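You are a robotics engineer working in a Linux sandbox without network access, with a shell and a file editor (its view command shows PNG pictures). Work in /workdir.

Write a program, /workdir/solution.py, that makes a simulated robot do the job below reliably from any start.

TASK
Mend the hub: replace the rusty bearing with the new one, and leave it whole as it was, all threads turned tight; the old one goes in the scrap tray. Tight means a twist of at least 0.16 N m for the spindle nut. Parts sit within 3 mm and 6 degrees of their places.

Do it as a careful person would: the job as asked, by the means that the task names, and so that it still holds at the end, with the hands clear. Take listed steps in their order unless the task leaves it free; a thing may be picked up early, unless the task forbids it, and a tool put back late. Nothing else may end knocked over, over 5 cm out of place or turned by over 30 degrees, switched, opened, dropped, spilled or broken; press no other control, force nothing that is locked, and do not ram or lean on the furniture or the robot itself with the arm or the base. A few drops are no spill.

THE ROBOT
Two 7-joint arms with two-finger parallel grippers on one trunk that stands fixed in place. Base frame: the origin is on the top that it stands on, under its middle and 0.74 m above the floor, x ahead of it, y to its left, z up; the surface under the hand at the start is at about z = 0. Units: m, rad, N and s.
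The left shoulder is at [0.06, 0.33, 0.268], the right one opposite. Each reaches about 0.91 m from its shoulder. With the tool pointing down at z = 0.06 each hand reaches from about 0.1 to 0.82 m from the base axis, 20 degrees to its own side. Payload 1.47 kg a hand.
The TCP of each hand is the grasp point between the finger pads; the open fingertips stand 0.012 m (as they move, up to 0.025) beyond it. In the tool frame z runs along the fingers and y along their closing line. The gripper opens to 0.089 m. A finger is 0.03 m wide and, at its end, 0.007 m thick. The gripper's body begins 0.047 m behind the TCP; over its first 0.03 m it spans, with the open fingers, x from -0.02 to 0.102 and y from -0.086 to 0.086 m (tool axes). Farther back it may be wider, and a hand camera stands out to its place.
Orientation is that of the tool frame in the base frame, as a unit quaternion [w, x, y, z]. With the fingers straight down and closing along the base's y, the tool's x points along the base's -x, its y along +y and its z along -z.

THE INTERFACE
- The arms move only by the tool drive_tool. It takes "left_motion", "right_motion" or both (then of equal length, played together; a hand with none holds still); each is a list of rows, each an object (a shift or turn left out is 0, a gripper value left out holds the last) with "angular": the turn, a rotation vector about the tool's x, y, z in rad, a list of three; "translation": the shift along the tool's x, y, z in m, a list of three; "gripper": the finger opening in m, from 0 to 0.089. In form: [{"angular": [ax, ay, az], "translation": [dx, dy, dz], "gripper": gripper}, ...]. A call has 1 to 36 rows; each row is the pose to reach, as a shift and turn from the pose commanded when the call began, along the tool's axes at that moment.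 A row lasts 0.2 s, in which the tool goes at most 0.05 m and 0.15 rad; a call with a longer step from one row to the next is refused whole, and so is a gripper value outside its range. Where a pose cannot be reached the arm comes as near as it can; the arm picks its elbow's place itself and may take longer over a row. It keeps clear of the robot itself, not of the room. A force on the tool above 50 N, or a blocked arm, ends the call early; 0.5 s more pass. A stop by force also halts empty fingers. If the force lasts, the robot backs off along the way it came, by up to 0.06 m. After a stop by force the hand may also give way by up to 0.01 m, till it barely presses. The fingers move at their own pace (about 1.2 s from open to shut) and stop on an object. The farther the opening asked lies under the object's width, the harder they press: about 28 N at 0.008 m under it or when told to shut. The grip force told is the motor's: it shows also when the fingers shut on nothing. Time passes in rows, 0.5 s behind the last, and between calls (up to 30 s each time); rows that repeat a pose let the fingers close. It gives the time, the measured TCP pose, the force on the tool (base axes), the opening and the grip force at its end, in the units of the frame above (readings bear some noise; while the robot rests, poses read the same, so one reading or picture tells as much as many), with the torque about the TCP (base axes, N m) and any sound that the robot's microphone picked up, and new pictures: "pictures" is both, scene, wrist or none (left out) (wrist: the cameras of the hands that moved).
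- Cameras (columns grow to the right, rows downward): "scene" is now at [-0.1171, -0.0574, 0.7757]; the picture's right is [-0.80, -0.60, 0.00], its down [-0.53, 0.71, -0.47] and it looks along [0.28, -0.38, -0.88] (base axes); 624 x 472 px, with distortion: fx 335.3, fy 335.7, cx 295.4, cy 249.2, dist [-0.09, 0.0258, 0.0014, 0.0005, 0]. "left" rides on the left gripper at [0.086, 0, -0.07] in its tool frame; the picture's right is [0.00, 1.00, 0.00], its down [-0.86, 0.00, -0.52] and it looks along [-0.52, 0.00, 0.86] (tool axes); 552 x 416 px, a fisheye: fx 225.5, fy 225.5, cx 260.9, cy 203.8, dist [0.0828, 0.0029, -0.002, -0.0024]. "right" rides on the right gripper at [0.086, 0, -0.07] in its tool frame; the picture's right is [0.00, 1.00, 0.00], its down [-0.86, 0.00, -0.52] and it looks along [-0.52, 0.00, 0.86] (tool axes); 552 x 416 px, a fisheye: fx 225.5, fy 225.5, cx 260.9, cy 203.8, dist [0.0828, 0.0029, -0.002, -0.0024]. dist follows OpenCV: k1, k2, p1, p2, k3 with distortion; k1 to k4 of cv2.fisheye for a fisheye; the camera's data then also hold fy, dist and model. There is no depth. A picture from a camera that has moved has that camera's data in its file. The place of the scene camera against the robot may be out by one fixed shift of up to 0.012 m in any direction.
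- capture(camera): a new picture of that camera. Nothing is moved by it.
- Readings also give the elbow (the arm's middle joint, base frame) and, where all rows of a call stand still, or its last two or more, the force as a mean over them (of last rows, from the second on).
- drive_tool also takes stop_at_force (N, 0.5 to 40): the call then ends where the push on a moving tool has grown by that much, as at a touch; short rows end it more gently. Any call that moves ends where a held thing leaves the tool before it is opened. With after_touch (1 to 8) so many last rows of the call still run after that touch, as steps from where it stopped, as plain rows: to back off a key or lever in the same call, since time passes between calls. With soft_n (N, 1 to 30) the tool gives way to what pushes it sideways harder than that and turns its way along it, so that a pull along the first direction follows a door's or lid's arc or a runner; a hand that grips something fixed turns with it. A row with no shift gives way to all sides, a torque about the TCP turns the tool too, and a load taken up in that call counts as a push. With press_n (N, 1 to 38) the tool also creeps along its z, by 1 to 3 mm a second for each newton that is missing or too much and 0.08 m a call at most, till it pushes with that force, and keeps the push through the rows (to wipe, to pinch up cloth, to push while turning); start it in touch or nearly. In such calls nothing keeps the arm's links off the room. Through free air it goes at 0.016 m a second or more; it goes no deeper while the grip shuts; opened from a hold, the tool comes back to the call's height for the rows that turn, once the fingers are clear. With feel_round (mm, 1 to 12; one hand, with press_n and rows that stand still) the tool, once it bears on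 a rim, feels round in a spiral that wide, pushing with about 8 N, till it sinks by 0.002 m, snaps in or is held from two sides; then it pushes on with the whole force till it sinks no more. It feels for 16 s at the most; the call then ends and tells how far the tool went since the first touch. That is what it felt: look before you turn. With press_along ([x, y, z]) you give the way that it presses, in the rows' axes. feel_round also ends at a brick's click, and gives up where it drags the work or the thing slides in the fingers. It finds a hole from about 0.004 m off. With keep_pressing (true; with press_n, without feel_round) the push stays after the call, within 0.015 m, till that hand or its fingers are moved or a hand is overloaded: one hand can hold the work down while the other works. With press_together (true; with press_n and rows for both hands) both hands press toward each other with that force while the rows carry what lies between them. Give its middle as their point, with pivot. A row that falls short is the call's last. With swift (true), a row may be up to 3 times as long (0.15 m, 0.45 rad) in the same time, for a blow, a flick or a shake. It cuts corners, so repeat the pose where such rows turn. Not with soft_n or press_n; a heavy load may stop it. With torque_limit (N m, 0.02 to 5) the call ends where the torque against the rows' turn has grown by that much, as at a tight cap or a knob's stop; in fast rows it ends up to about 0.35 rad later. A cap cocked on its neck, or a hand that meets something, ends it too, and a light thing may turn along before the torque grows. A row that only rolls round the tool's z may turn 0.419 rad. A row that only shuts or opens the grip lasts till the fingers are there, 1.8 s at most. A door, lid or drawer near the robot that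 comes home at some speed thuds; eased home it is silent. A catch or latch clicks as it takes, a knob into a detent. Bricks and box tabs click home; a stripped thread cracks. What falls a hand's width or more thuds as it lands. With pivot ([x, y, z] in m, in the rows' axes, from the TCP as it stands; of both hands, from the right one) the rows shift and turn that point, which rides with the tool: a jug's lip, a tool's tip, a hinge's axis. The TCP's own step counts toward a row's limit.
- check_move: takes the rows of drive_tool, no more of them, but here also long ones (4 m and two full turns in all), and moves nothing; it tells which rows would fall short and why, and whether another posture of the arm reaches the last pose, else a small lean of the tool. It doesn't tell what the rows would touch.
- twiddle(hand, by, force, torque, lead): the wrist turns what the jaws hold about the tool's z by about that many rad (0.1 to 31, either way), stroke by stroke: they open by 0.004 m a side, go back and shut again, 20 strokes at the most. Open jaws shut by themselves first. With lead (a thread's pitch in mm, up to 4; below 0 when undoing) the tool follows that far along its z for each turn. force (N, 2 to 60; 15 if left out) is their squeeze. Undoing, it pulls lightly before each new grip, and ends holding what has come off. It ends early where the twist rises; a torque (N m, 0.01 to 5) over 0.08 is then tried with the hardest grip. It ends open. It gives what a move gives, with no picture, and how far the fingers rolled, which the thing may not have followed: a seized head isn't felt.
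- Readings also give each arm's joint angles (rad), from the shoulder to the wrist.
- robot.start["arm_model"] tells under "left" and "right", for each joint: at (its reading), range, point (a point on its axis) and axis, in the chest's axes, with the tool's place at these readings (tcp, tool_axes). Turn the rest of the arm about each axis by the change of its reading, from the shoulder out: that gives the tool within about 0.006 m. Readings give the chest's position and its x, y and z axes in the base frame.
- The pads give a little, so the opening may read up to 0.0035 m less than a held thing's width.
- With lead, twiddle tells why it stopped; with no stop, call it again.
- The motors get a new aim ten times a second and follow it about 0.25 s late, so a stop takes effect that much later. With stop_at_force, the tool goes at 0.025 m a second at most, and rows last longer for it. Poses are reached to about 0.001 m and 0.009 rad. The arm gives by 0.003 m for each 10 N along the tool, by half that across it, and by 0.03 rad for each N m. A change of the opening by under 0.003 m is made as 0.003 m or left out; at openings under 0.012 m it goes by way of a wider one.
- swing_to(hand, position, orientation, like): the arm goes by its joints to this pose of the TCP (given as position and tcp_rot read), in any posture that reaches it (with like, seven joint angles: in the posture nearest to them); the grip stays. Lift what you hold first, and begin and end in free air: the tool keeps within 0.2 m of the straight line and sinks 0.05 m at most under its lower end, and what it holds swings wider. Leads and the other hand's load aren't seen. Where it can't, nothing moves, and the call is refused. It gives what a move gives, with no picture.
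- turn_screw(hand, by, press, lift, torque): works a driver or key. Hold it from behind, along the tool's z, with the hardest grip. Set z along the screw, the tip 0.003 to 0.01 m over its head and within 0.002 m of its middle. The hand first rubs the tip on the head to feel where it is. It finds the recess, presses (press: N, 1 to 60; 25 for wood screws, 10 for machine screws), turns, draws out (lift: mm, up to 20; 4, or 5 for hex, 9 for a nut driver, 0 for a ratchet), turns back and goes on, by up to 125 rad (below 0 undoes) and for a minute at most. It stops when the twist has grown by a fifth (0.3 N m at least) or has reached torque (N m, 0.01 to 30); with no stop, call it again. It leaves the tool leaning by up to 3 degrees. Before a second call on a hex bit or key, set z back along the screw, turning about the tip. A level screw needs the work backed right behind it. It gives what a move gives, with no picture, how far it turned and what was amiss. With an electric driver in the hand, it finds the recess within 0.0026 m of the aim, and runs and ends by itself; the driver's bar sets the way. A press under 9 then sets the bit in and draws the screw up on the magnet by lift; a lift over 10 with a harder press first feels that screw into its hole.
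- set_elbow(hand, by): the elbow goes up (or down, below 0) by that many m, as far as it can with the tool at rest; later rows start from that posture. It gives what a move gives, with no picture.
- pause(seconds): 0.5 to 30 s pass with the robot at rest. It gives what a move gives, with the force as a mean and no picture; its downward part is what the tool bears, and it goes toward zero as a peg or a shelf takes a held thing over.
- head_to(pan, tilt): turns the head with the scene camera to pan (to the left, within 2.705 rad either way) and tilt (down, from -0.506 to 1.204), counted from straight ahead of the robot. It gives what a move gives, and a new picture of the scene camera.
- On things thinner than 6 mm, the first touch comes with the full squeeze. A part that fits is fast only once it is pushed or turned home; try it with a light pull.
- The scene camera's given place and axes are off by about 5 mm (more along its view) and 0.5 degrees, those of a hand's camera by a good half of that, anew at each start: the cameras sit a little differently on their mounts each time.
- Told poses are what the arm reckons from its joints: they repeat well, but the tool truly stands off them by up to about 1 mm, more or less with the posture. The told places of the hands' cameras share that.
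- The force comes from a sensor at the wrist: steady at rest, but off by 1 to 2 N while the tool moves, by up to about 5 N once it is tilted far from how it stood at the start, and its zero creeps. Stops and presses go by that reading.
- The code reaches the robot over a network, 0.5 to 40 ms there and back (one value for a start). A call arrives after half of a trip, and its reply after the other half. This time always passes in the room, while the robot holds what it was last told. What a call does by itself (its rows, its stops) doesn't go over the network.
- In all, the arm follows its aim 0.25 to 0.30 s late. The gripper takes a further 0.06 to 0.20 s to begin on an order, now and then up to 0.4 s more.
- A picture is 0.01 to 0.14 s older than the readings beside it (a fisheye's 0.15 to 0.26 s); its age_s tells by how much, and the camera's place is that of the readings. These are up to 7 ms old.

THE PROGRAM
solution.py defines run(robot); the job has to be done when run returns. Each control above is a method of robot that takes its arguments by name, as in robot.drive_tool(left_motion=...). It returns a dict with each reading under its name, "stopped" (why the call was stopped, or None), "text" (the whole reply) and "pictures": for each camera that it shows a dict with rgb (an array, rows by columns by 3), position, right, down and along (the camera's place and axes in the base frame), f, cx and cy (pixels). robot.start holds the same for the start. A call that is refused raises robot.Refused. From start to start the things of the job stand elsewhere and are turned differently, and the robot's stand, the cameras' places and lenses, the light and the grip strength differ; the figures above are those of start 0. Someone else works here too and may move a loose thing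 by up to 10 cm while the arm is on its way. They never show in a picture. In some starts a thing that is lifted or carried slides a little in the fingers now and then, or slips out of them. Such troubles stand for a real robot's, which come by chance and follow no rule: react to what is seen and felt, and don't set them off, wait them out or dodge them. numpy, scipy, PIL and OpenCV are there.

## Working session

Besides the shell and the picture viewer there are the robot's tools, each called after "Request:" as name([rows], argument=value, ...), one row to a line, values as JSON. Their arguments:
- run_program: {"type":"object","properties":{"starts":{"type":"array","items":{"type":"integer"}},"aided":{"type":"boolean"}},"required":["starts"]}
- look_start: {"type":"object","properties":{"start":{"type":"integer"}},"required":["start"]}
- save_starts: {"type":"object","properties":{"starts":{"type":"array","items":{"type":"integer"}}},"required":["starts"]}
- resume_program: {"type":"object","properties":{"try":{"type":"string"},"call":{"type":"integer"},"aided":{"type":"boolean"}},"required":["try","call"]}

Start 0 reads:
clock: 0.0
left_position: [0.4627, -0.0158, 0.3157]
left_tcp_rot: [0.0, 0.0, 1.0, 0.0]
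left_force: [0.0, 0.2, -0.1]
left_torque: [-0.03, -0.01, 0.0]
left_grip_width: 0.0888
left_finger_force: 0.0
left_joint angles: [0.59, 0.182, 0.134, 1.569, -0.024, 1.393, -2.414]
left_elbow: [0.1421, 0.266, 0.5472]
right_position: [0.3812, -0.5001, 0.3706]
right_tcp_rot: [0.0, -0.001, 1.0, -0.001]
right_force: [-0.1, 0.0, 0.0]
right_torque: [0.01, -0.02, 0.0]
right_grip_width: 0.0888
right_finger_force: 0.1
right_joint angles: [-1.066, -0.429, 0.443, 2.002, 0.178, 1.532, 2.473]
right_elbow: [0.042, -0.2501, 0.5542]
chest position: [-0.0001, -0.0, 0.268]
chest axes: [[1.0, 0.0, 0.0], [0.0, 1.0, 0.0], [0.0, 0.0, 1.0]]
head pan, tilt: [-0.929, 1.08]
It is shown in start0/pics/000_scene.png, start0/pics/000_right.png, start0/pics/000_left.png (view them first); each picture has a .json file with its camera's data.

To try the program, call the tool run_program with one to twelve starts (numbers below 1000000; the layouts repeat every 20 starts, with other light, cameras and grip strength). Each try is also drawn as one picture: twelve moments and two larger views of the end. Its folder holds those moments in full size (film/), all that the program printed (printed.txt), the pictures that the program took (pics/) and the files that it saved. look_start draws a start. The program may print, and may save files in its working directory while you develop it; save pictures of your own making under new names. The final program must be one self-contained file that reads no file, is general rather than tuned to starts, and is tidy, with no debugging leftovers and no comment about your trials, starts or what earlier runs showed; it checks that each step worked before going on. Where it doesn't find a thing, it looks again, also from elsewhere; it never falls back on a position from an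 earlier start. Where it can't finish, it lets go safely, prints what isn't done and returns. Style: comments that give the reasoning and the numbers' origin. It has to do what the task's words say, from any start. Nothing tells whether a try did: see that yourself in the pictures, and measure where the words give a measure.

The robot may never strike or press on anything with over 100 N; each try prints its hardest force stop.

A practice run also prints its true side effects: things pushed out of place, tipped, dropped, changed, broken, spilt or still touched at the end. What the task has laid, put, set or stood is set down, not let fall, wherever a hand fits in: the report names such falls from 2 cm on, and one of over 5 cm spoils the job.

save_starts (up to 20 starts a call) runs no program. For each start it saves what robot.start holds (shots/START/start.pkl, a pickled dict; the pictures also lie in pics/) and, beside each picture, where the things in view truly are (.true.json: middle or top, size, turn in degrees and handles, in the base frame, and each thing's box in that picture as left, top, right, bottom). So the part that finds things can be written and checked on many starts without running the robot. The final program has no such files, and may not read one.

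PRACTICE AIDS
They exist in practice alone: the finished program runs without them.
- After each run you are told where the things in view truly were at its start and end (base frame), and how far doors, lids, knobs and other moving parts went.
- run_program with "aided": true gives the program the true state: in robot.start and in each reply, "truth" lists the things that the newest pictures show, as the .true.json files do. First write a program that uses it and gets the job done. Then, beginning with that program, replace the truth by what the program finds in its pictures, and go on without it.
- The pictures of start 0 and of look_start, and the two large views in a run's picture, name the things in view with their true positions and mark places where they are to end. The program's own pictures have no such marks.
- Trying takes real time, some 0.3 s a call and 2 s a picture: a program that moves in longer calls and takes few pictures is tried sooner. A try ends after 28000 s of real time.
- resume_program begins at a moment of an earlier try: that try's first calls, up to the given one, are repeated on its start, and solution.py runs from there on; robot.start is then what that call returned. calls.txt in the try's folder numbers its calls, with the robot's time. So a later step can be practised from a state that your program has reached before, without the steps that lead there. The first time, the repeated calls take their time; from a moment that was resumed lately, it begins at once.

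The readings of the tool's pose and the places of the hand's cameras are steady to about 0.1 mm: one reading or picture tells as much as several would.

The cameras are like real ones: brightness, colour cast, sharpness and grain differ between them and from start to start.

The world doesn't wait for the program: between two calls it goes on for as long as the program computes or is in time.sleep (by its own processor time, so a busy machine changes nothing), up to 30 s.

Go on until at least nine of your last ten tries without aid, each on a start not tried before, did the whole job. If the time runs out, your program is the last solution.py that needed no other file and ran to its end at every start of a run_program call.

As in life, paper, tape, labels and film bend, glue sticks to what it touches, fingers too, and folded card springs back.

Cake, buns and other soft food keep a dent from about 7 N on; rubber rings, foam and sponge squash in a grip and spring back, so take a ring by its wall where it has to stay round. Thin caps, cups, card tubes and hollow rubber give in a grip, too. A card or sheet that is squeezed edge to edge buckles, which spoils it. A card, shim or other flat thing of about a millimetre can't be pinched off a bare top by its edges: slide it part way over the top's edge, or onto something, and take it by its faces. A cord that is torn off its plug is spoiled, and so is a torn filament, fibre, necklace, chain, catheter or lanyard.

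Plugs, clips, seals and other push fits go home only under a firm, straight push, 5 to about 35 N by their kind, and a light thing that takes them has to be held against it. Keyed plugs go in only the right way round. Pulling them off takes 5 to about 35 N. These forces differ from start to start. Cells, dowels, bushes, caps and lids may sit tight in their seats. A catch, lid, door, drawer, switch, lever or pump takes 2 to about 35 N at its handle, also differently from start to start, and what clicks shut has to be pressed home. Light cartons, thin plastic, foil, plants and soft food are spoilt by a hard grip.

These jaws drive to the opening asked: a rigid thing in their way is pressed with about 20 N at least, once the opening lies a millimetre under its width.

```bash
cd /workdir; ls -laR . | head -50; cat start0/pics/*.json; nproc; free -g; python3 -c "import cv2, scipy, numpy; print(cv2.__version__, scipy.__version__, numpy.__version__)"; pip list 2>/dev/null
```

```text
.:
total 16
drwxr-xr-x  4 agent agent 4096 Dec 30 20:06 .
drwxr-xr-x 22 root  root  4096 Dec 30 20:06 ..
drwxr-xr-x  2 agent agent 4096 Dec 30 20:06 pics
drwxr-xr-x  3 agent agent 4096 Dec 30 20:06 start0

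./pics:
total 8
drwxr-xr-x 2 agent agent 4096 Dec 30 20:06 .
drwxr-xr-x 4 agent agent 4096 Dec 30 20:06 ..

./start0:
total 12
drwxr-xr-x 3 agent agent 4096 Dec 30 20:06 .
drwxr-xr-x 4 agent agent 4096 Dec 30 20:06 ..
drwxr-xr-x 2 agent agent 4096 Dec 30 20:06 pics

./start0/pics:
total 992
drwxr-xr-x 2 agent agent   4096 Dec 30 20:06 .
drwxr-xr-x 3 agent agent   4096 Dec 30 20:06 ..
-rw-r--r-- 1 agent agent    272 Jan  1  1970 000_left.json
-rw-r--r-- 1 agent agent 301857 Jan  1  1970 000_left.png
-rw-r--r-- 1 agent agent    272 Jan  1  1970 000_right.json
-rw-r--r-- 1 agent agent 269554 Jan  1  1970 000_right.png
-rw-r--r-- 1 agent agent    277 Jan  1  1970 000_scene.json
-rw-r--r-- 1 agent agent 420194 Jan  1  1970 000_scene.png
{"position": [0.3773, -0.0166, 0.3868], "right": [-0.0006, 1.0, 0.0002], "down": [0.8556, 0.0005, 0.5178], "along": [0.5178, 0.0005, -0.8556], "f": 225.5, "cx": 260.9, "cy": 203.8, "fy": 225.5, "dist": [0.0828, 0.0029, -0.002, -0.0024], "model": "fisheye", "age_s": 0.198}{"position": [0.2961, -0.501, 0.4406], "right": [-0.0028, 1.0, -0.0014], "down": [0.8556, 0.0032, 0.5176], "along": [0.5176, 0.0002, -0.8556], "f": 225.5, "cx": 260.9, "cy": 203.8, "fy": 225.5, "dist": [0.0828, 0.0029, -0.002, -0.0024], "model": "fisheye", "age_s": 0.263}{"position": [-0.1171, -0.0574, 0.7757], "right": [-0.8012, -0.5984, 0.0], "down": [-0.5279, 0.7068, -0.4709], "along": [0.2818, -0.3773, -0.8822], "f": 335.3, "cx": 295.4, "cy": 249.2, "fy": 335.7, "dist": [-0.09, 0.0258, 0.0014, 0.0005, 0], "model": "radial", "age_s": 0.044}2
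               total        used        free      shared  buff/cache   available
Mem:               3           0           3           0           0           3
Swap:              0           0           0
4.12.0 1.16.1 2.3.5
```

View /workdir/start0/pics/000_scene.png

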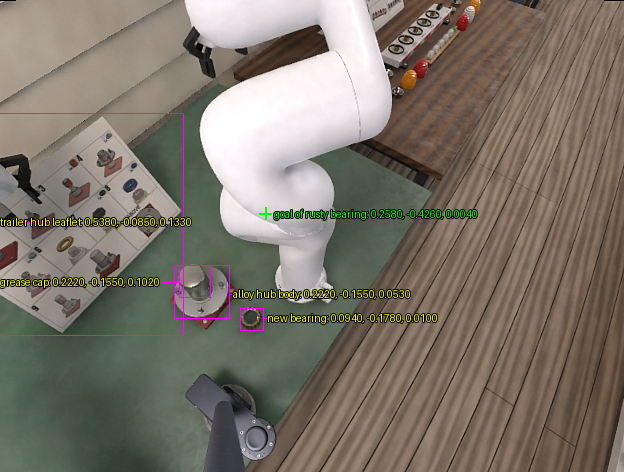

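View /workdir/start0/pics/000_right.png

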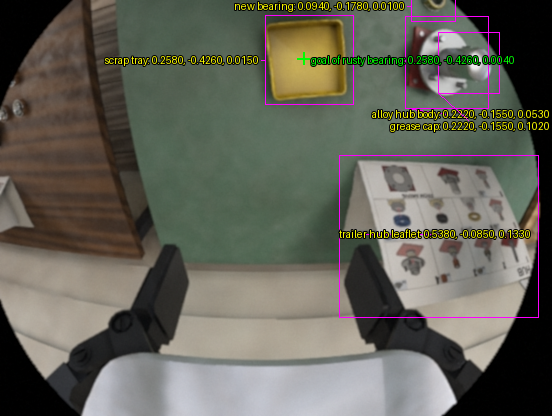

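View /workdir/start0/pics/000_left.png

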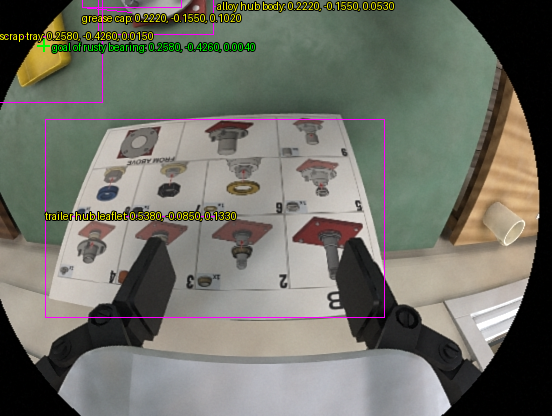

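Request:
save_starts(starts=[0,1,2,3,4,5,6,7,8,9,10,11,12,13,14,15,16,17,18,19])

```text
shots/0: start.pkl, pics/000_scene.true.json, pics/000_right.true.json, pics/000_left.true.json
shots/1: start.pkl, pics/000_scene.true.json, pics/000_right.true.json, pics/000_left.true.json
shots/2: start.pkl, pics/000_scene.true.json, pics/000_right.true.json, pics/000_left.true.json
shots/3: start.pkl, pics/000_scene.true.json, pics/000_right.true.json, pics/000_left.true.json
shots/4: start.pkl, pics/000_scene.true.json, pics/000_right.true.json, pics/000_left.true.json
shots/5: start.pkl, pics/000_scene.true.json, pics/000_right.true.json, pics/000_left.true.json
shots/6: start.pkl, pics/000_scene.true.json, pics/000_right.true.json, pics/000_left.true.json
shots/7: start.pkl, pics/000_scene.true.json, pics/000_right.true.json, pics/000_left.true.json
shots/8: start.pkl, pics/000_scene.true.json, pics/000_right.true.json, pics/000_left.true.json
shots/9: start.pkl, pics/000_scene.true.json, pics/000_right.true.json, pics/000_left.true.json
shots/10: start.pkl, pics/000_scene.true.json, pics/000_right.true.json, pics/000_left.true.json
shots/11: start.pkl, pics/000_scene.true.json, pics/000_right.true.json, pics/000_left.true.json
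shots/12: start.pkl, pics/000_scene.true.json, pics/000_right.true.json, pics/000_left.true.json
shots/13: start.pkl, pics/000_scene.true.json, pics/000_right.true.json, pics/000_left.true.json
shots/14: start.pkl, pics/000_scene.true.json, pics/000_right.true.json, pics/000_left.true.json
shots/15: start.pkl, pics/000_scene.true.json, pics/000_right.true.json, pics/000_left.true.json
shots/16: start.pkl, pics/000_scene.true.json, pics/000_right.true.json, pics/000_left.true.json
shots/17: start.pkl, pics/000_scene.true.json, pics/000_right.true.json, pics/000_left.true.json
shots/18: start.pkl, pics/000_scene.true.json, pics/000_right.true.json, pics/000_left.true.json
shots/19: start.pkl, pics/000_scene.true.json, pics/000_right.true.json, pics/000_left.true.json
```

```bash
cd /workdir; ls shots/0/pics; cat shots/0/pics/*.true.json; python3 -c "
import pickle
s=pickle.load(open('shots/0/start.pkl','rb'))
for k,v in s.items():
    if k=='pictures':
        for c,p in v.items(): print(c,{a:(b if a!='rgb' else b.shape) for a,b in p.items()})
    else: print(k,':',v)
"
```

```text
000_left.json
000_left.png
000_left.true.json
000_right.json
000_right.png
000_right.true.json
000_scene.json
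000_scene.png
000_scene.true.json
{"time_s": 0.0, "things": [{"name": "new bearing", "centre": [0.094, -0.178, 0.01], "size": [0.053, 0.053, 0.02], "yaw": -148.0, "tilt": 0, "foot_top_z": [0.0, 0.02]}, {"name": "alloy hub body", "centre": [0.222, -0.155, 0.053], "size": [0.128, 0.128, 0.066], "yaw": -90.0, "tilt": 0, "foot_top_z": [0.02, 0.086], "box": [98, -71, 213, 34]}, {"name": "grease cap", "centre": [0.222, -0.155, 0.102], "size": [0.056, 0.056, 0.056], "yaw": -90.0, "tilt": 0, "foot_top_z": [0.074, 0.13], "box": [82, -71, 181, 7]}, {"name": "scrap tray", "top": [0.258, -0.426, 0.004], "size": [0.116, 0.116], "yaw": -82.0}, {"name": "trailer hub leaflet", "centre": [0.538, -0.085, 0.133], "size": [0.42, 0.193, 0.265], "yaw": -88.0, "tilt": 0, "foot_top_z": [0.0, 0.265], "box": [45, 119, 384, 317]}, {"name": "scrap tray", "centre": [0.258, -0.426, 0.015], "size": [0.13, 0.13, 0.03], "yaw": -82.0, "tilt": 0, "foot_top_z": [0.0, 0.03], "box": [-9, -26, 102, 102]}]}{"time_s": 0.0, "things": [{"name": "new bearing", "centre": [0.094, -0.178, 0.01], "size": [0.053, 0.053, 0.02], "yaw": -148.0, "tilt": 0, "foot_top_z": [0.0, 0.02], "box": [411, -23, 455, 21]}, {"name": "alloy hub body", "centre": [0.222, -0.155, 0.053], "size": [0.128, 0.128, 0.066], "yaw": -90.0, "tilt": 0, "foot_top_z": [0.02, 0.086], "box": [405, 16, 488, 108]}, {"name": "grease cap", "centre": [0.222, -0.155, 0.102], "size": [0.056, 0.056, 0.056], "yaw": -90.0, "tilt": 0, "foot_top_z": [0.074, 0.13], "box": [438, 32, 499, 93]}, {"name": "scrap tray", "top": [0.258, -0.426, 0.004], "size": [0.116, 0.116], "yaw": -82.0}, {"name": "trailer hub leaflet", "centre": [0.538, -0.085, 0.133], "size": [0.42, 0.193, 0.265], "yaw": -88.0, "tilt": 0, "foot_top_z": [0.0, 0.265], "box": [339, 155, 538, 317]}, {"name":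 "scrap tray", "centre": [0.258, -0.426, 0.015], "size": [0.13, 0.13, 0.03], "yaw": -82.0, "tilt": 0, "foot_top_z": [0.0, 0.03], "box": [265, 15, 353, 104]}]}{"time_s": 0.0, "things": [{"name": "new bearing", "centre": [0.094, -0.178, 0.01], "size": [0.053, 0.053, 0.02], "yaw": -148.0, "tilt": 0, "foot_top_z": [0.0, 0.02], "box": [240, 308, 263, 330]}, {"name": "alloy hub body", "centre": [0.222, -0.155, 0.053], "size": [0.128, 0.128, 0.066], "yaw": -90.0, "tilt": 0, "foot_top_z": [0.02, 0.086], "box": [174, 265, 229, 318]}, {"name": "grease cap", "centre": [0.222, -0.155, 0.102], "size": [0.056, 0.056, 0.056], "yaw": -90.0, "tilt": 0, "foot_top_z": [0.074, 0.13], "box": [179, 265, 210, 297]}, {"name": "scrap tray", "top": [0.258, -0.426, 0.004], "size": [0.116, 0.116], "yaw": -82.0}, {"name": "trailer hub leaflet", "centre": [0.538, -0.085, 0.133], "size": [0.42, 0.193, 0.265], "yaw": -88.0, "tilt": 0, "foot_top_z": [0.0, 0.265], "box": [-38, 113, 183, 335]}, {"name": "scrap tray", "centre": [0.258, -0.426, 0.015], "size": [0.13, 0.13, 0.03], "yaw": -82.0, "tilt": 0, "foot_top_z": [0.0, 0.03]}]}stopped : None
text : clock: 0.0
left_position: [0.4627, -0.0158, 0.3157]
left_tcp_rot: [0.0, 0.0, 1.0, 0.0]
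left_force: [0.0, 0.2, -0.1]
left_torque: [-0.03, -0.01, 0.0]
left_grip_width: 0.0888
left_finger_force: 0.0
left_joint angles: [0.59, 0.182, 0.134, 1.569, -0.024, 1.393, -2.414]
left_elbow: [0.1421, 0.266, 0.5472]
right_position: [0.3812, -0.5001, 0.3706]
right_tcp_rot: [0.0, -0.001, 1.0, -0.001]
right_force: [-0.1, 0.0, 0.0]
right_torque: [0.01, -0.02, 0.0]
right_grip_width: 0.0888
right_finger_force: 0.1
right_joint angles: [-1.066, -0.429, 0.443, 2.002, 0.178, 1.532, 2.473]
right_elbow: [0.042, -0.2501, 0.5542]
chest position: [-0.0001, -0.0, 0.268]
chest axes: [[1.0, 0.0, 0.0], [0.0, 1.0, 0.0], [0.0, 0.0, 1.0]]
head pan, tilt: [-0.929, 1.08]
clock : 0.0
left_position : [0.4627, -0.0158, 0.3157]
left_tcp_rot : [0.0, 0.0, 1.0, 0.0]
left_force : [0.0, 0.2, -0.1]
left_torque : [-0.03, -0.01, 0.0]
left_grip_width : 0.0888
left_finger_force : 0.0
left_joint angles : [0.59, 0.182, 0.134, 1.569, -0.024, 1.393, -2.414]
left_elbow : [0.1421, 0.266, 0.5472]
right_position : [0.3812, -0.5001, 0.3706]
right_tcp_rot : [0.0, -0.001, 1.0, -0.001]
right_force : [-0.1, 0.0, 0.0]
right_torque : [0.01, -0.02, 0.0]
right_grip_width : 0.0888
right_finger_force : 0.1
right_joint angles : [-1.066, -0.429, 0.443, 2.002, 0.178, 1.532, 2.473]
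right_elbow : [0.042, -0.2501, 0.5542]
chest position : [-0.0001, -0.0, 0.268]
chest axes : [[1.0, 0.0, 0.0], [0.0, 1.0, 0.0], [0.0, 0.0, 1.0]]
head pan, tilt : [-0.929, 1.08]
scene {'position': array([-0.1171, -0.0574,  0.7757]), 'right': array([-0.8012, -0.5984,  0.    ]), 'down': array([-0.5279,  0.7068, -0.4709]), 'along': array([ 0.2818, -0.3773, -0.8822]), 'f': 335.3, 'cx': 295.4, 'cy': 249.2, 'fy': 335.7, 'dist': array([-0.09  ,  0.0258,  0.0014,  0.0005,  0.    ]), 'model': 'radial', 'age_s': 0.044, 'rgb': (472, 624, 3)}
right {'position': array([ 0.2961, -0.501 ,  0.4406]), 'right': array([-0.0028,  1.    , -0.0014]), 'down': array([0.8556, 0.0032, 0.5176]), 'along': array([ 5.176e-01,  2.000e-04, -8.556e-01]), 'f': 225.5, 'cx': 260.9, 'cy': 203.8, 'fy': 225.5, 'dist': array([ 0.0828,  0.0029, -0.002 , -0.0024]), 'model': 'fisheye', 'age_s': 0.263, 'rgb': (416, 552, 3)}
left {'position': array([ 0.3773, -0.0166,  0.3868]), 'right': array([-6.e-04,  1.e+00,  2.e-04]), 'down': array([8.556e-01, 5.000e-04, 5.178e-01]), 'along': array([ 5.178e-01,  5.000e-04, -8.556e-01]), 'f': 225.5, 'cx': 260.9, 'cy': 203.8, 'fy': 225.5, 'dist': array([ 0.0828,  0.0029, -0.002 , -0.0024]), 'model': 'fisheye', 'age_s': 0.198, 'rgb': (416, 552, 3)}
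arm_model : {'left': {'at': [0.59062, 0.18134, 0.13439, 1.56853, -0.02496, 1.3933, -2.41414], 'range': [[-3.05433, 3.05433], [-2.02458, 2.05949], [-3.05433, 3.05433], [-0.05236, 3.15905], [-3.05433, 3.05433], [-1.65806, 3.10669], [-3.05433, 3.05433]], 'point': [[0.06, 0.33, 0.0], [0.06, 0.33, 0.0], [0.1039, 0.3006, 0.2882], [0.1425, 0.2662, 0.2788], [0.4058, 0.0344, 0.2946], [0.4058, 0.0344, 0.2946], [0.4626, -0.0161, 0.1976]], 'axis': [[0.0, 0.0, -1.0], [0.5569, 0.8306, 0.0], [-0.1498, 0.1005, -0.9836], [0.6613, 0.7497, -0.0242], [-0.7353, 0.6543, 0.1765], [0.6648, 0.747, 0.0003], [-0.0003, -0.0002, 1.0]], 'slides': [False, False, False, False, False, False, False], 'tcp': [0.4626, -0.016, 0.0478], 'tool_axes': [[-1.0, -0.0002, -0.0003], [-0.0002, 1.0, 0.0002], [0.0003, 0.0002, -1.0]]}, 'right': {'at': [-1.06692, -0.429, 0.44279, 2.00137, 0.1782, 1.53153, 2.47278], 'range': [[-3.05433, 3.05433], [-2.02458, 2.05949], [-3.05433, 3.05433], [-0.05236, 3.15905], [-3.05433, 3.05433], [-1.65806, 3.10669], [-3.05433, 3.05433]], 'point': [[0.06, -0.33, 0.0], [0.06, -0.33, 0.0], [0.0012, -0.2233, 0.2665], [0.0417, -0.2502, 0.2862], [0.3215, -0.4528, 0.3494], [0.3215, -0.4528, 0.3494], [0.3812, -0.4999, 0.2524]], 'axis': [[0.0, 0.0, 1.0], [0.8757, 0.4828, 0.0], [-0.2008, 0.3642, 0.9094], [0.6032, 0.7775, -0.1782], [0.7853, -0.618, -0.0382], [0.6184, 0.7859, -0.001], [0.0002, -0.0015, -1.0]], 'slides': [False, False, False, False, False, False, False], 'tcp': [0.3812, -0.5002, 0.1026], 'tool_axes': [[-1.0, -0.0021, -0.0002], [-0.0021, 1.0, -0.0015], [0.0002, -0.0015, -1.0]]}}
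```

```bash
cd /workdir; cat > tab.py <<'E'
import pickle, json, glob
import numpy as np
for i in range(20):
    s=pickle.load(open(f'shots/{i}/start.pkl','rb'))
    th={}
    for f in glob.glob(f'shots/{i}/pics/*.true.json'):
        for t in json.load(open(f))['things']:
            if 'centre' in t: th[t['name']]=t
    print(i,'L',s['left_position'],s['left_tcp_rot'],'R',s['right_position'],s['right_tcp_rot'],s['head pan, tilt'],s['chest position'])
    for n,t in sorted(th.items()): print('    ',n,t['centre'],t['size'],t['yaw'],t['tilt'],t['foot_top_z'])
E
python3 tab.py
python3 - <<'E'
import cv2, numpy as np
for cam in ['scene','left','right']:
    ims=[cv2.resize(cv2.imread(f'/workdir/shots/{i}/pics/000_{cam}.png'),(400,300),interpolation=cv2.INTER_AREA) for i in range(20)]
    for i,m in enumerate(ims): cv2.putText(m,str(i),(5,25),0,0.9,(0,255,255),2)
    cv2.imwrite(f'/workdir/pics/all_{cam}.png',np.vstack([np.hstack(ims[r*4:r*4+4]) for r in range(5)]))
E
```

```text
0 L [0.4627, -0.0158, 0.3157] [0.0, 0.0, 1.0, 0.0] R [0.3812, -0.5001, 0.3706] [0.0, -0.001, 1.0, -0.001] [-0.929, 1.08] [-0.0001, -0.0, 0.268]
     alloy hub body [0.222, -0.155, 0.053] [0.128, 0.128, 0.066] -90.0 0 [0.02, 0.086]
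     grease cap [0.222, -0.155, 0.102] [0.056, 0.056, 0.056] -90.0 0 [0.074, 0.13]
     new bearing [0.094, -0.178, 0.01] [0.053, 0.053, 0.02] -148.0 0 [0.0, 0.02]
     scrap tray [0.258, -0.426, 0.015] [0.13, 0.13, 0.03] -82.0 0 [0.0, 0.03]
     trailer hub leaflet [0.538, -0.085, 0.133] [0.42, 0.193, 0.265] -88.0 0 [0.0, 0.265]
1 L [0.1871, 0.7103, 0.3806] [0.0, 0.002, 1.0, 0.0] R [0.4612, 0.0308, 0.3126] [-0.002, 0.001, 1.0, -0.001] [0.213, 1.199] [0.0, -0.0, 0.2681]
     alloy hub body [0.122, 0.195, 0.053] [0.128, 0.128, 0.066] -90.0 0 [0.02, 0.086]
     grease cap [0.122, 0.195, 0.102] [0.056, 0.056, 0.056] -90.0 0 [0.074, 0.13]
     new bearing [0.232, 0.187, 0.01] [0.053, 0.053, 0.02] -1.0 0 [0.0, 0.02]
     scrap tray [0.221, -0.112, 0.015] [0.13, 0.13, 0.03] -56.0 0 [0.0, 0.03]
     trailer hub leaflet [0.463, 0.246, 0.133] [0.42, 0.193, 0.265] -78.0 0 [0.0, 0.265]
2 L [0.3163, -0.051, 0.402] [0.0, 0.0, 1.0, 0.0] R [0.3326, -0.4176, 0.3527] [0.001, -0.001, 1.0, 0.0] [-0.545, 1.072] [0.0001, -0.0001, 0.268]
     alloy hub body [0.222, -0.155, 0.053] [0.128, 0.128, 0.066] -90.0 0 [0.02, 0.086]
     grease cap [0.222, -0.155, 0.102] [0.056, 0.056, 0.056] -90.0 0 [0.074, 0.13]
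     new bearing [0.204, -0.287, 0.01] [0.053, 0.053, 0.02] 15.0 0 [0.0, 0.02]
     scrap tray [0.288, -0.447, 0.015] [0.13, 0.13, 0.03] -69.0 0 [0.0, 0.03]
     trailer hub leaflet [0.528, -0.085, 0.133] [0.42, 0.193, 0.265] -83.0 0 [0.0, 0.265]
3 L [0.4552, -0.0826, 0.3046] [0.0, 0.0, 1.0, -0.001] R [0.412, -0.4859, 0.3287] [-0.001, 0.0, 1.0, 0.0] [-0.934, 0.988] [-0.0001, -0.0, 0.268]
     alloy hub body [0.196, -0.165, 0.053] [0.128, 0.128, 0.066] -45.0 0 [0.02, 0.086]
     grease cap [0.196, -0.165, 0.102] [0.056, 0.056, 0.056] -45.0 0 [0.074, 0.13]
     new bearing [0.325, -0.21, 0.01] [0.053, 0.053, 0.02] 98.0 0 [0.0, 0.02]
     scrap tray [0.332, -0.435, 0.015] [0.13, 0.13, 0.03] -77.0 0 [0.0, 0.03]
     trailer hub leaflet [0.473, -0.015, 0.133] [0.42, 0.193, 0.265] -39.0 0 [0.0, 0.265]
4 L [0.3605, 0.5297, 0.3228] [0.001, 0.0, 1.0, -0.001] R [0.3897, 0.0384, 0.3108] [0.0, 0.0, 1.0, 0.0] [-0.082, 1.239] [0.0, -0.0, 0.2678]
     alloy hub body [0.172, 0.195, 0.053] [0.128, 0.128, 0.066] -90.0 0 [0.02, 0.086]
     grease cap [0.172, 0.195, 0.102] [0.056, 0.056, 0.056] -90.0 0 [0.074, 0.13]
     new bearing [0.133, 0.016, 0.01] [0.053, 0.053, 0.02] -144.0 0 [0.0, 0.02]
     scrap tray [0.137, -0.122, 0.015] [0.13, 0.13, 0.03] -103.0 0 [0.0, 0.03]
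     trailer hub leaflet [0.48, 0.238, 0.133] [0.42, 0.193, 0.265] -73.0 0 [0.0, 0.265]
5 L [0.3766, 0.2691, 0.3916] [-0.001, 0.0, 1.0, 0.0] R [0.3842, -0.0792, 0.3103] [-0.001, 0.001, 1.0, 0.0] [0.152, 1.204] [-0.0001, -0.0001, 0.268]
     alloy hub body [0.172, 0.095, 0.053] [0.128, 0.128, 0.066] -90.0 0 [0.02, 0.086]
     grease cap [0.172, 0.095, 0.102] [0.056, 0.056, 0.056] -90.0 0 [0.074, 0.13]
     new bearing [0.154, -0.032, 0.01] [0.053, 0.053, 0.02] -159.0 0 [0.0, 0.02]
     scrap tray [0.285, -0.183, 0.015] [0.13, 0.13, 0.03] -100.0 0 [0.0, 0.03]
     trailer hub leaflet [0.485, 0.153, 0.133] [0.42, 0.193, 0.265] -78.0 0 [0.0, 0.265]
6 L [0.3859, -0.0656, 0.3323] [0.0, 0.0, 1.0, 0.0] R [0.3612, -0.3762, 0.4017] [0.002, 0.003, 1.0, 0.001] [-0.407, 1.073] [0.0001, 0.0002, 0.2681]
     alloy hub body [0.196, -0.165, 0.053] [0.128, 0.128, 0.066] -45.0 0 [0.02, 0.086]
     grease cap [0.196, -0.165, 0.102] [0.056, 0.056, 0.056] -45.0 0 [0.074, 0.13]
     new bearing [0.222, -0.303, 0.01] [0.053, 0.053, 0.02] 20.0 0 [0.0, 0.02]
     scrap tray [0.351, -0.442, 0.015] [0.13, 0.13, 0.03] -74.0 0 [0.0, 0.03]
     trailer hub leaflet [0.414, -0.031, 0.133] [0.42, 0.193, 0.265] -28.0 0 [0.0, 0.265]
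7 L [0.3888, 0.2505, 0.3307] [0.0, 0.0, 1.0, 0.0] R [0.3825, -0.0837, 0.3598] [0.0, 0.0, 1.0, 0.0] [0.326, 1.031] [0.0001, 0.0, 0.268]
     alloy hub body [0.545, 0.078, 0.053] [0.128, 0.128, 0.066] 180.0 0 [0.02, 0.086]
     grease cap [0.545, 0.078, 0.102] [0.056, 0.056, 0.056] 180.0 0 [0.074, 0.13]
     new bearing [0.537, 0.219, 0.01] [0.053, 0.053, 0.02] 134.0 0 [0.0, 0.02]
     scrap tray [0.265, 0.137, 0.015] [0.13, 0.13, 0.03] -146.0 0 [0.0, 0.03]
     trailer hub leaflet [0.669, -0.194, 0.133] [0.42, 0.193, 0.265] -160.0 0 [0.0, 0.265]
8 L [0.3167, -0.0494, 0.3931] [0.001, 0.0, 1.0, 0.0] R [0.3718, -0.5222, 0.3094] [0.0, 0.002, 1.0, 0.0] [-0.632, 0.941] [-0.0, -0.0, 0.2679]
     alloy hub body [0.196, -0.165, 0.053] [0.128, 0.128, 0.066] -45.0 0 [0.02, 0.086]
     grease cap [0.196, -0.165, 0.102] [0.056, 0.056, 0.056] -45.0 0 [0.074, 0.13]
     new bearing [0.352, -0.263, 0.01] [0.053, 0.053, 0.02] -163.0 0 [0.0, 0.02]
     scrap tray [0.275, -0.37, 0.015] [0.13, 0.13, 0.03] -31.0 0 [0.0, 0.03]
     trailer hub leaflet [0.355, 0.039, 0.133] [0.42, 0.193, 0.265] -37.0 0 [0.0, 0.265]
9 L [0.4629, -0.0017, 0.3549] [0.0, 0.0, 1.0, 0.0] R [0.3178, -0.3778, 0.3912] [0.0, 0.001, 1.0, 0.0] [-0.78, 1.054] [-0.0, 0.0001, 0.268]
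     alloy hub body [0.267, -0.236, 0.053] [0.128, 0.128, 0.066] -45.0 0 [0.02, 0.086]
     grease cap [0.267, -0.236, 0.102] [0.056, 0.056, 0.056] -45.0 0 [0.074, 0.13]
     new bearing [0.222, -0.376, 0.01] [0.053, 0.053, 0.02] -161.0 0 [0.0, 0.02]
     scrap tray [0.451, -0.431, 0.015] [0.13, 0.13, 0.03] -28.0 0 [0.0, 0.03]
     trailer hub leaflet [0.532, -0.125, 0.133] [0.42, 0.193, 0.265] -34.0 0 [0.0, 0.265]
10 L [0.3199, -0.0253, 0.3974] [0.0, 0.0, 1.0, 0.0] R [0.4046, -0.4965, 0.2986] [0.0, 0.002, 1.0, 0.001] [-0.405, 1.101] [-0.0001, -0.0, 0.2681]
     alloy hub body [0.196, -0.165, 0.053] [0.128, 0.128, 0.066] -45.0 0 [0.02, 0.086]
     grease cap [0.196, -0.165, 0.102] [0.056, 0.056, 0.056] -45.0 0 [0.074, 0.13]
     new bearing [0.35, -0.258, 0.01] [0.053, 0.053, 0.02] 46.0 0 [0.0, 0.02]
     scrap tray [0.275, -0.419, 0.015] [0.13, 0.13, 0.03] -13.0 0 [0.0, 0.03]
     trailer hub leaflet [0.461, -0.072, 0.133] [0.42, 0.193, 0.265] -44.0 0 [0.0, 0.265]
11 L [0.3666, 0.5436, 0.3183] [0.0, 0.0, 1.0, 0.0] R [0.4622, 0.0219, 0.3411] [0.0, -0.001, 1.0, -0.001] [0.244, 1.178] [-0.0, -0.0, 0.2679]
     alloy hub body [0.222, 0.245, 0.053] [0.128, 0.128, 0.066] -90.0 0 [0.02, 0.086]
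     grease cap [0.222, 0.245, 0.102] [0.056, 0.056, 0.056] -90.0 0 [0.074, 0.13]
     new bearing [0.218, 0.117, 0.01] [0.053, 0.053, 0.02] 59.0 0 [0.0, 0.02]
     trailer hub leaflet [0.57, 0.35, 0.133] [0.42, 0.193, 0.265] -75.0 0 [0.0, 0.265]
12 L [0.3182, -0.0365, 0.3854] [0.0, 0.0, 1.0, 0.0] R [0.3301, -0.4409, 0.3996] [0.0, 0.0, 1.0, 0.0] [-0.539, 0.969] [-0.0002, 0.0, 0.2681]
     alloy hub body [0.267, -0.236, 0.053] [0.128, 0.128, 0.066] -45.0 0 [0.02, 0.086]
     grease cap [0.267, -0.236, 0.102] [0.056, 0.056, 0.056] -45.0 0 [0.074, 0.13]
     new bearing [0.354, -0.334, 0.01] [0.053, 0.053, 0.02] -57.0 0 [0.0, 0.02]
     scrap tray [0.482, -0.439, 0.015] [0.13, 0.13, 0.03] -29.0 0 [0.0, 0.03]
     trailer hub leaflet [0.378, 0.02, 0.133] [0.42, 0.193, 0.265] -47.0 0 [0.0, 0.265]
13 L [0.3621, 0.4527, 0.3129] [-0.001, 0.0, 1.0, 0.0] R [0.4625, -0.0166, 0.3658] [0.0, 0.0, 1.0, 0.0] [-0.18, 1.239] [-0.0001, 0.0003, 0.268]
     alloy hub body [0.122, 0.145, 0.053] [0.128, 0.128, 0.066] -90.0 0 [0.02, 0.086]
     grease cap [0.122, 0.145, 0.102] [0.056, 0.056, 0.056] -90.0 0 [0.074, 0.13]
     new bearing [0.094, -0.036, 0.01] [0.053, 0.053, 0.02] 174.0 0 [0.0, 0.02]
     trailer hub leaflet [0.484, 0.224, 0.133] [0.42, 0.193, 0.265] -79.0 0 [0.0, 0.265]
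14 L [0.4622, -0.0306, 0.2953] [0.0, 0.0, 1.0, -0.001] R [0.3974, -0.4794, 0.3768] [0.0, 0.0, 1.0, 0.0] [-0.384, 1.061] [0.0001, 0.0, 0.268]
     alloy hub body [0.196, -0.165, 0.053] [0.128, 0.128, 0.066] -45.0 0 [0.02, 0.086]
     grease cap [0.196, -0.165, 0.102] [0.056, 0.056, 0.056] -45.0 0 [0.074, 0.13]
     new bearing [0.287, -0.293, 0.01] [0.053, 0.053, 0.02] -87.0 0 [0.0, 0.02]
     scrap tray [0.422, -0.374, 0.015] [0.13, 0.13, 0.03] -24.0 0 [0.0, 0.03]
     trailer hub leaflet [0.419, -0.021, 0.133] [0.42, 0.193, 0.265] -37.0 0 [0.0, 0.265]
15 L [0.3173, -0.0447, 0.3856] [0.0, -0.001, 1.0, -0.001] R [0.3742, -0.4357, 0.309] [0.001, 0.0, 1.0, 0.0] [-0.546, 0.979] [-0.0, 0.0002, 0.268]
     alloy hub body [0.267, -0.236, 0.053] [0.128, 0.128, 0.066] -45.0 0 [0.02, 0.086]
     grease cap [0.267, -0.236, 0.102] [0.056, 0.056, 0.056] -45.0 0 [0.074, 0.13]
     new bearing [0.227, -0.396, 0.01] [0.053, 0.053, 0.02] -118.0 0 [0.0, 0.02]
     scrap tray [0.457, -0.44, 0.015] [0.13, 0.13, 0.03] -37.0 0 [0.0, 0.03]
     trailer hub leaflet [0.45, -0.047, 0.133] [0.42, 0.193, 0.265] -60.0 0 [0.0, 0.265]
16 L [0.3191, -0.0337, 0.3858] [0.001, -0.001, 1.0, 0.0] R [0.3657, -0.4275, 0.3987] [0.0, -0.001, 1.0, 0.0] [-0.682, 1.025] [0.0001, 0.0001, 0.268]
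     alloy hub body [0.196, -0.236, 0.053] [0.128, 0.128, 0.066] -45.0 0 [0.02, 0.086]
     grease cap [0.196, -0.236, 0.102] [0.056, 0.056, 0.056] -45.0 0 [0.074, 0.13]
     new bearing [0.337, -0.253, 0.01] [0.053, 0.053, 0.02] 40.0 0 [0.0, 0.02]
     scrap tray [0.368, -0.474, 0.015] [0.13, 0.13, 0.03] -34.0 0 [0.0, 0.03]
     trailer hub leaflet [0.374, 0.032, 0.133] [0.42, 0.193, 0.265] -28.0 0 [0.0, 0.265]
17 L [0.3212, 0.2246, 0.3811] [0.0, 0.0, 1.0, 0.0] R [0.3743, -0.1152, 0.3694] [0.0, 0.0, 1.0, 0.0] [-0.194, 1.063] [0.0, 0.0001, 0.2679]
     alloy hub body [0.172, 0.095, 0.053] [0.128, 0.128, 0.066] -90.0 0 [0.02, 0.086]
     grease cap [0.172, 0.095, 0.102] [0.056, 0.056, 0.056] -90.0 0 [0.074, 0.13]
     new bearing [0.13, -0.024, 0.01] [0.053, 0.053, 0.02] 119.0 0 [0.0, 0.02]
     scrap tray [0.199, -0.19, 0.015] [0.13, 0.13, 0.03] -54.0 0 [0.0, 0.03]
     trailer hub leaflet [0.514, 0.081, 0.133] [0.42, 0.193, 0.265] -83.0 0 [0.0, 0.265]
18 L [0.319, -0.0299, 0.3779] [0.0, 0.0, 1.0, 0.0] R [0.3631, -0.5499, 0.4023] [0.001, 0.0, 1.0, -0.001] [-0.653, 0.984] [-0.0001, -0.0, 0.268]
     alloy hub body [0.267, -0.236, 0.053] [0.128, 0.128, 0.066] -45.0 0 [0.02, 0.086]
     grease cap [0.267, -0.236, 0.102] [0.056, 0.056, 0.056] -45.0 0 [0.074, 0.13]
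     new bearing [0.389, -0.359, 0.01] [0.053, 0.053, 0.02] -69.0 0 [0.0, 0.02]
     scrap tray [0.421, -0.517, 0.015] [0.13, 0.13, 0.03] -59.0 0 [0.0, 0.03]
     trailer hub leaflet [0.342, -0.026, 0.133] [0.42, 0.193, 0.265] -51.0 0 [0.0, 0.265]
19 L [0.3918, -0.0021, 0.3865] [0.0, 0.0, 1.0, 0.0] R [0.3623, -0.5287, 0.3417] [0.0, 0.001, 1.0, 0.0] [-0.339, 1.042] [-0.0002, 0.0001, 0.2679]
     alloy hub body [0.196, -0.165, 0.053] [0.128, 0.128, 0.066] -45.0 0 [0.02, 0.086]
     grease cap [0.196, -0.165, 0.102] [0.056, 0.056, 0.056] -45.0 0 [0.074, 0.13]
     new bearing [0.32, -0.2, 0.01] [0.053, 0.053, 0.02] -31.0 0 [0.0, 0.02]
     scrap tray [0.485, -0.315, 0.015] [0.13, 0.13, 0.03] -19.0 0 [0.0, 0.03]
     trailer hub leaflet [0.357, 0.034, 0.133] [0.42, 0.193, 0.265] -46.0 0 [0.0, 0.265]
```

View /workdir/pics/all_scene.png

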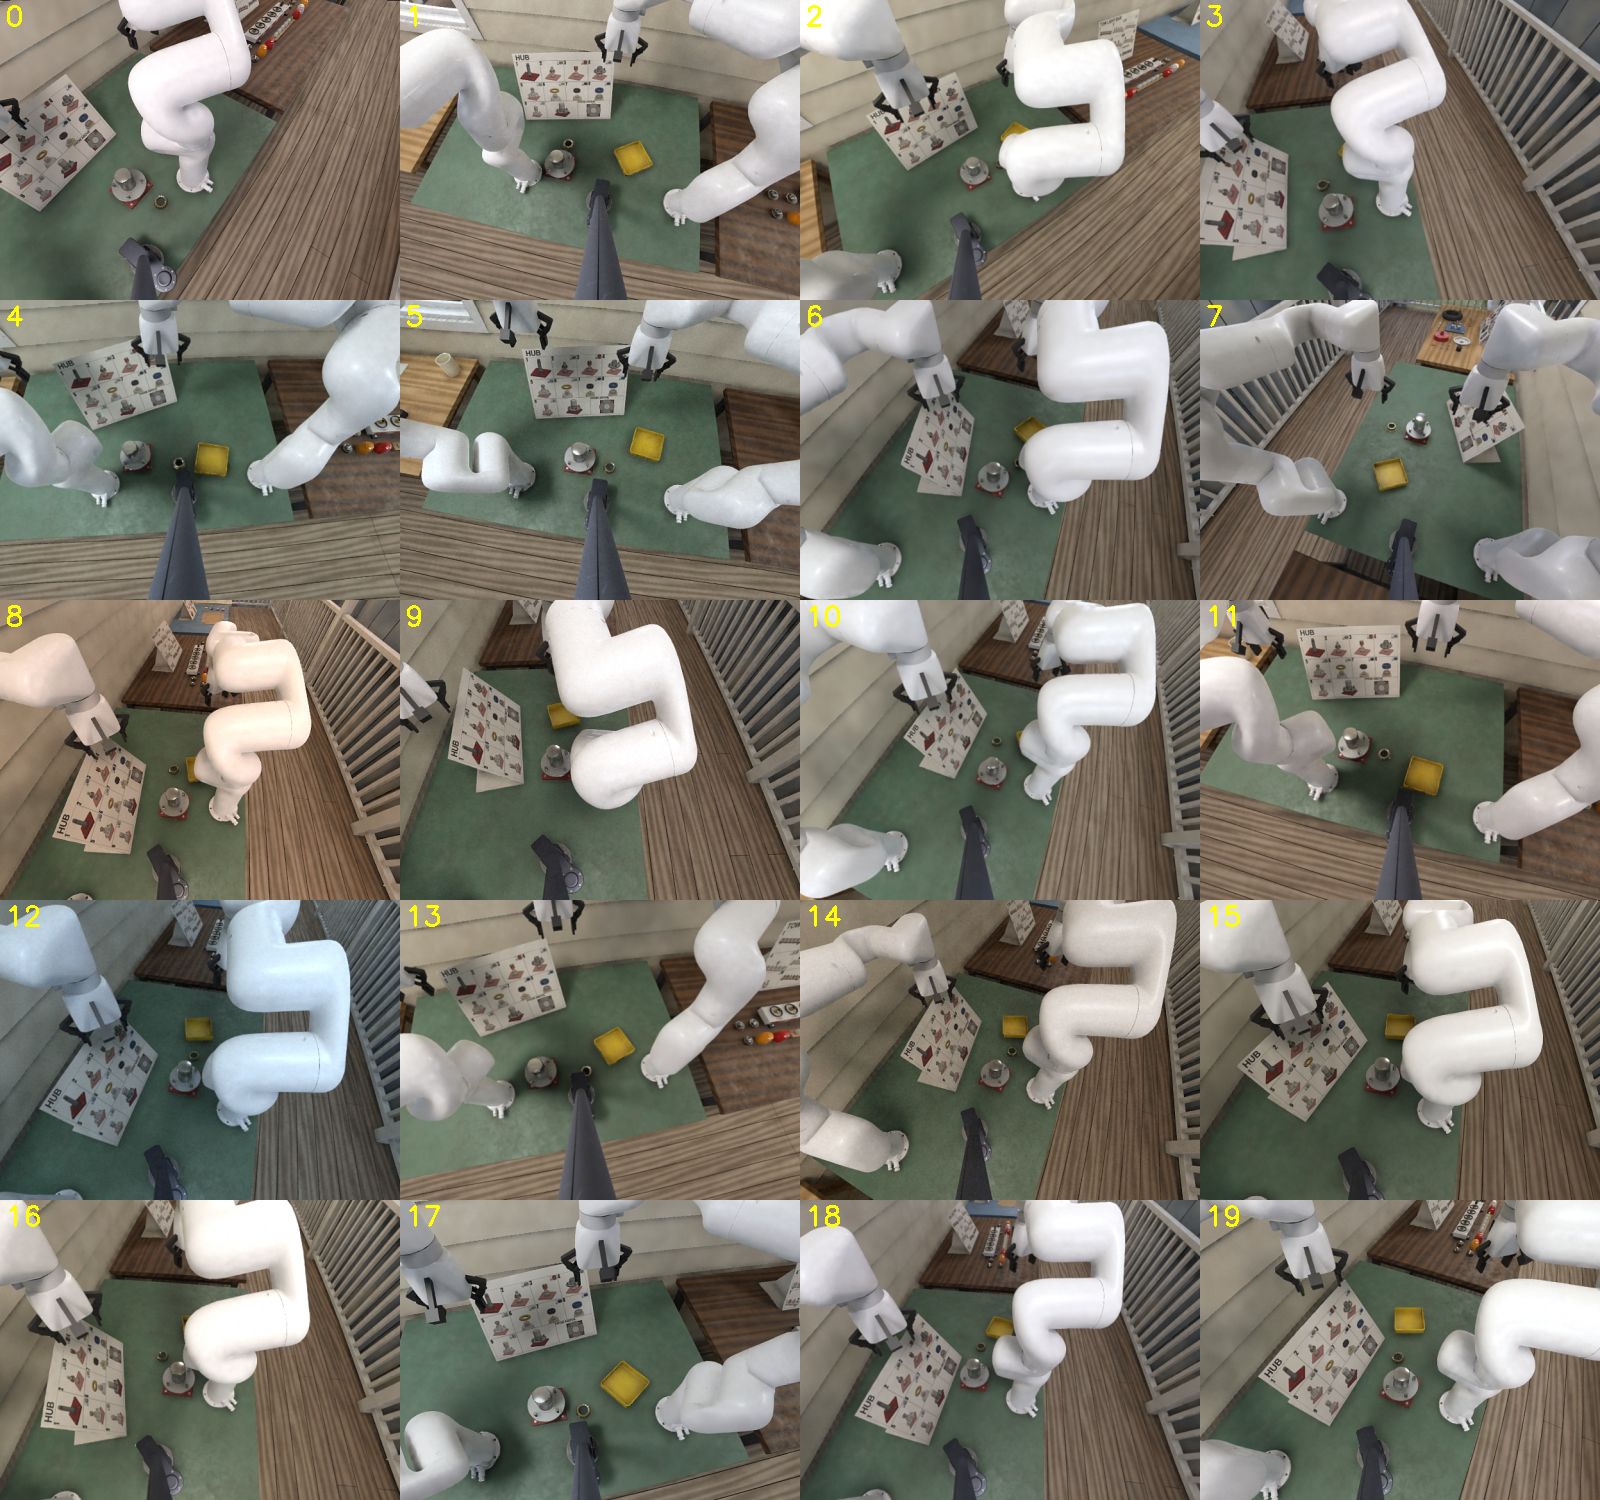

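```bash
mkdir -p /workdir/dev; cd /workdir; cat > dev/base.py <<'E'
import numpy as np, cv2, pickle, json
from scipy.spatial.transform import Rotation as Rot

def quat_R(q): return Rot.from_quat([q[1],q[2],q[3],q[0]]).as_matrix()
def R_quat(R):
    x,y,z,w=Rot.from_matrix(R).as_quat(); return [float(w),float(x),float(y),float(z)]
def Rz(a): return Rot.from_rotvec([0,0,a]).as_matrix()
DOWN=np.diag([-1.,1,-1])
def down(yaw,pitch=0.0): return Rz(yaw)@DOWN@Rot.from_rotvec([0,pitch,0]).as_matrix()
CAM=np.array([0.086,0,-0.07])

class Arm:
    def __init__(s,robot,hand):
        s.r=robot; s.h=hand; s.last=robot.start
        s.p=np.array(robot.start[hand+'_position']); s.R=quat_R(robot.start[hand+'_tcp_rot'])
    def rd(s,k): return np.array(s.last[s.h+'_'+k])
    def sync(s,rep):
        s.last=rep; s.p=s.rd('position'); s.R=quat_R(s.rd('tcp_rot'))
    def show(s,tag=''):
        print(tag,'t',s.last['clock'],'p',s.rd('position'),'F',s.rd('force'),'T',s.rd('torque'),'w',s.rd('grip_width'),s.rd('finger_force'),'q',s.rd('joint angles'),'stop',s.last['stopped'])
    def rows(s,p,R,step=0.045,ang=0.14,n=None):
        d=s.R.T@(np.array(p)-s.p); a=Rot.from_matrix(s.R.T@R).as_rotvec()
        n=n or max(1,int(np.ceil(max(np.linalg.norm(d)/step,np.linalg.norm(a)/ang))))
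        return [dict(translation=(d*k/n).tolist(),angular=(a*k/n).tolist()) for k in range(1,n+1)]
    def move(s,p,R=None,grip=None,step=0.045,hold=0,**kw):
        R=s.R if R is None else R
        while True:
            rows=s.rows(p,R,step)
            part=rows[:36-hold]
            final=len(part)==len(rows)
            if final: part=part+[dict(part[-1]) for _ in range(hold)]
            if grip is not None:
                for r in part: r['gripper']=grip
            rep=s.r.drive_tool(**{s.h+'_motion':part},**kw)
            s.last=rep
            if rep['stopped']:
                s.sync(rep); return rep
            s.p=s.p+s.R@np.array(part[-1]['translation']); s.R=s.R@Rot.from_rotvec(part[-1]['angular']).as_matrix()
            if np.linalg.norm(s.p-s.rd('position'))>0.01 : print('SHORT',s.p,rep['text']); s.sync(rep); return rep
            if final: return rep
    def grip(s,w):
        s.last=s.r.drive_tool(**{s.h+'_motion':[dict(gripper=w)]}); return s.last
    def swing(s,p,R,like=None):
        kw={} if like is None else dict(like=list(like))
        rep=s.r.swing_to(hand=s.h,position=[float(v) for v in p],orientation=R_quat(R),**kw); s.sync(rep); return rep
    def pic(s):
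        return s.r.capture(camera=s.h)['pictures'][s.h]
E
cat > dev/e1.py <<'E'
def run(robot):
    L=Arm(robot,'left'); Rr=Arm(robot,'right')
    # start 0: leaflet at .538,-.085 facing -x
    n=np.array([-0.87,0,0.49]); up=np.array([0.49,0,0.87]); c=np.array([0.52,-0.085,0.133])
    L.move([0.33,0.0,0.33])
    R=down(0,-0.5)
    print(R)
    for du in (0.06,-0.02):
      for dy in (0.13,0.04,-0.04,-0.13):
        cam=c+n*0.17+up*du+np.array([0,dy,0])
        p=cam-R@CAM
        L.move(p,R); L.show(); L.pic()
    L.move([0.33,0.0,0.33],down(0))
    L.move([0.35,0.3,0.33],down(0))
    H=np.array([0.222,-0.155,0])
    for yaw in (0.8,):
        Rr.move(H+[0,0,0.3],down(yaw)); Rr.show(); Rr.pic()
        Rr.move(H+[0,0,0.17],down(yaw)); Rr.show(); Rr.pic()
    r=robot.capture(camera='scene'); print(r['text']); print(r.get('truth'))
E
cat dev/base.py dev/e1.py > solution.py
```

```text
(no output)
```

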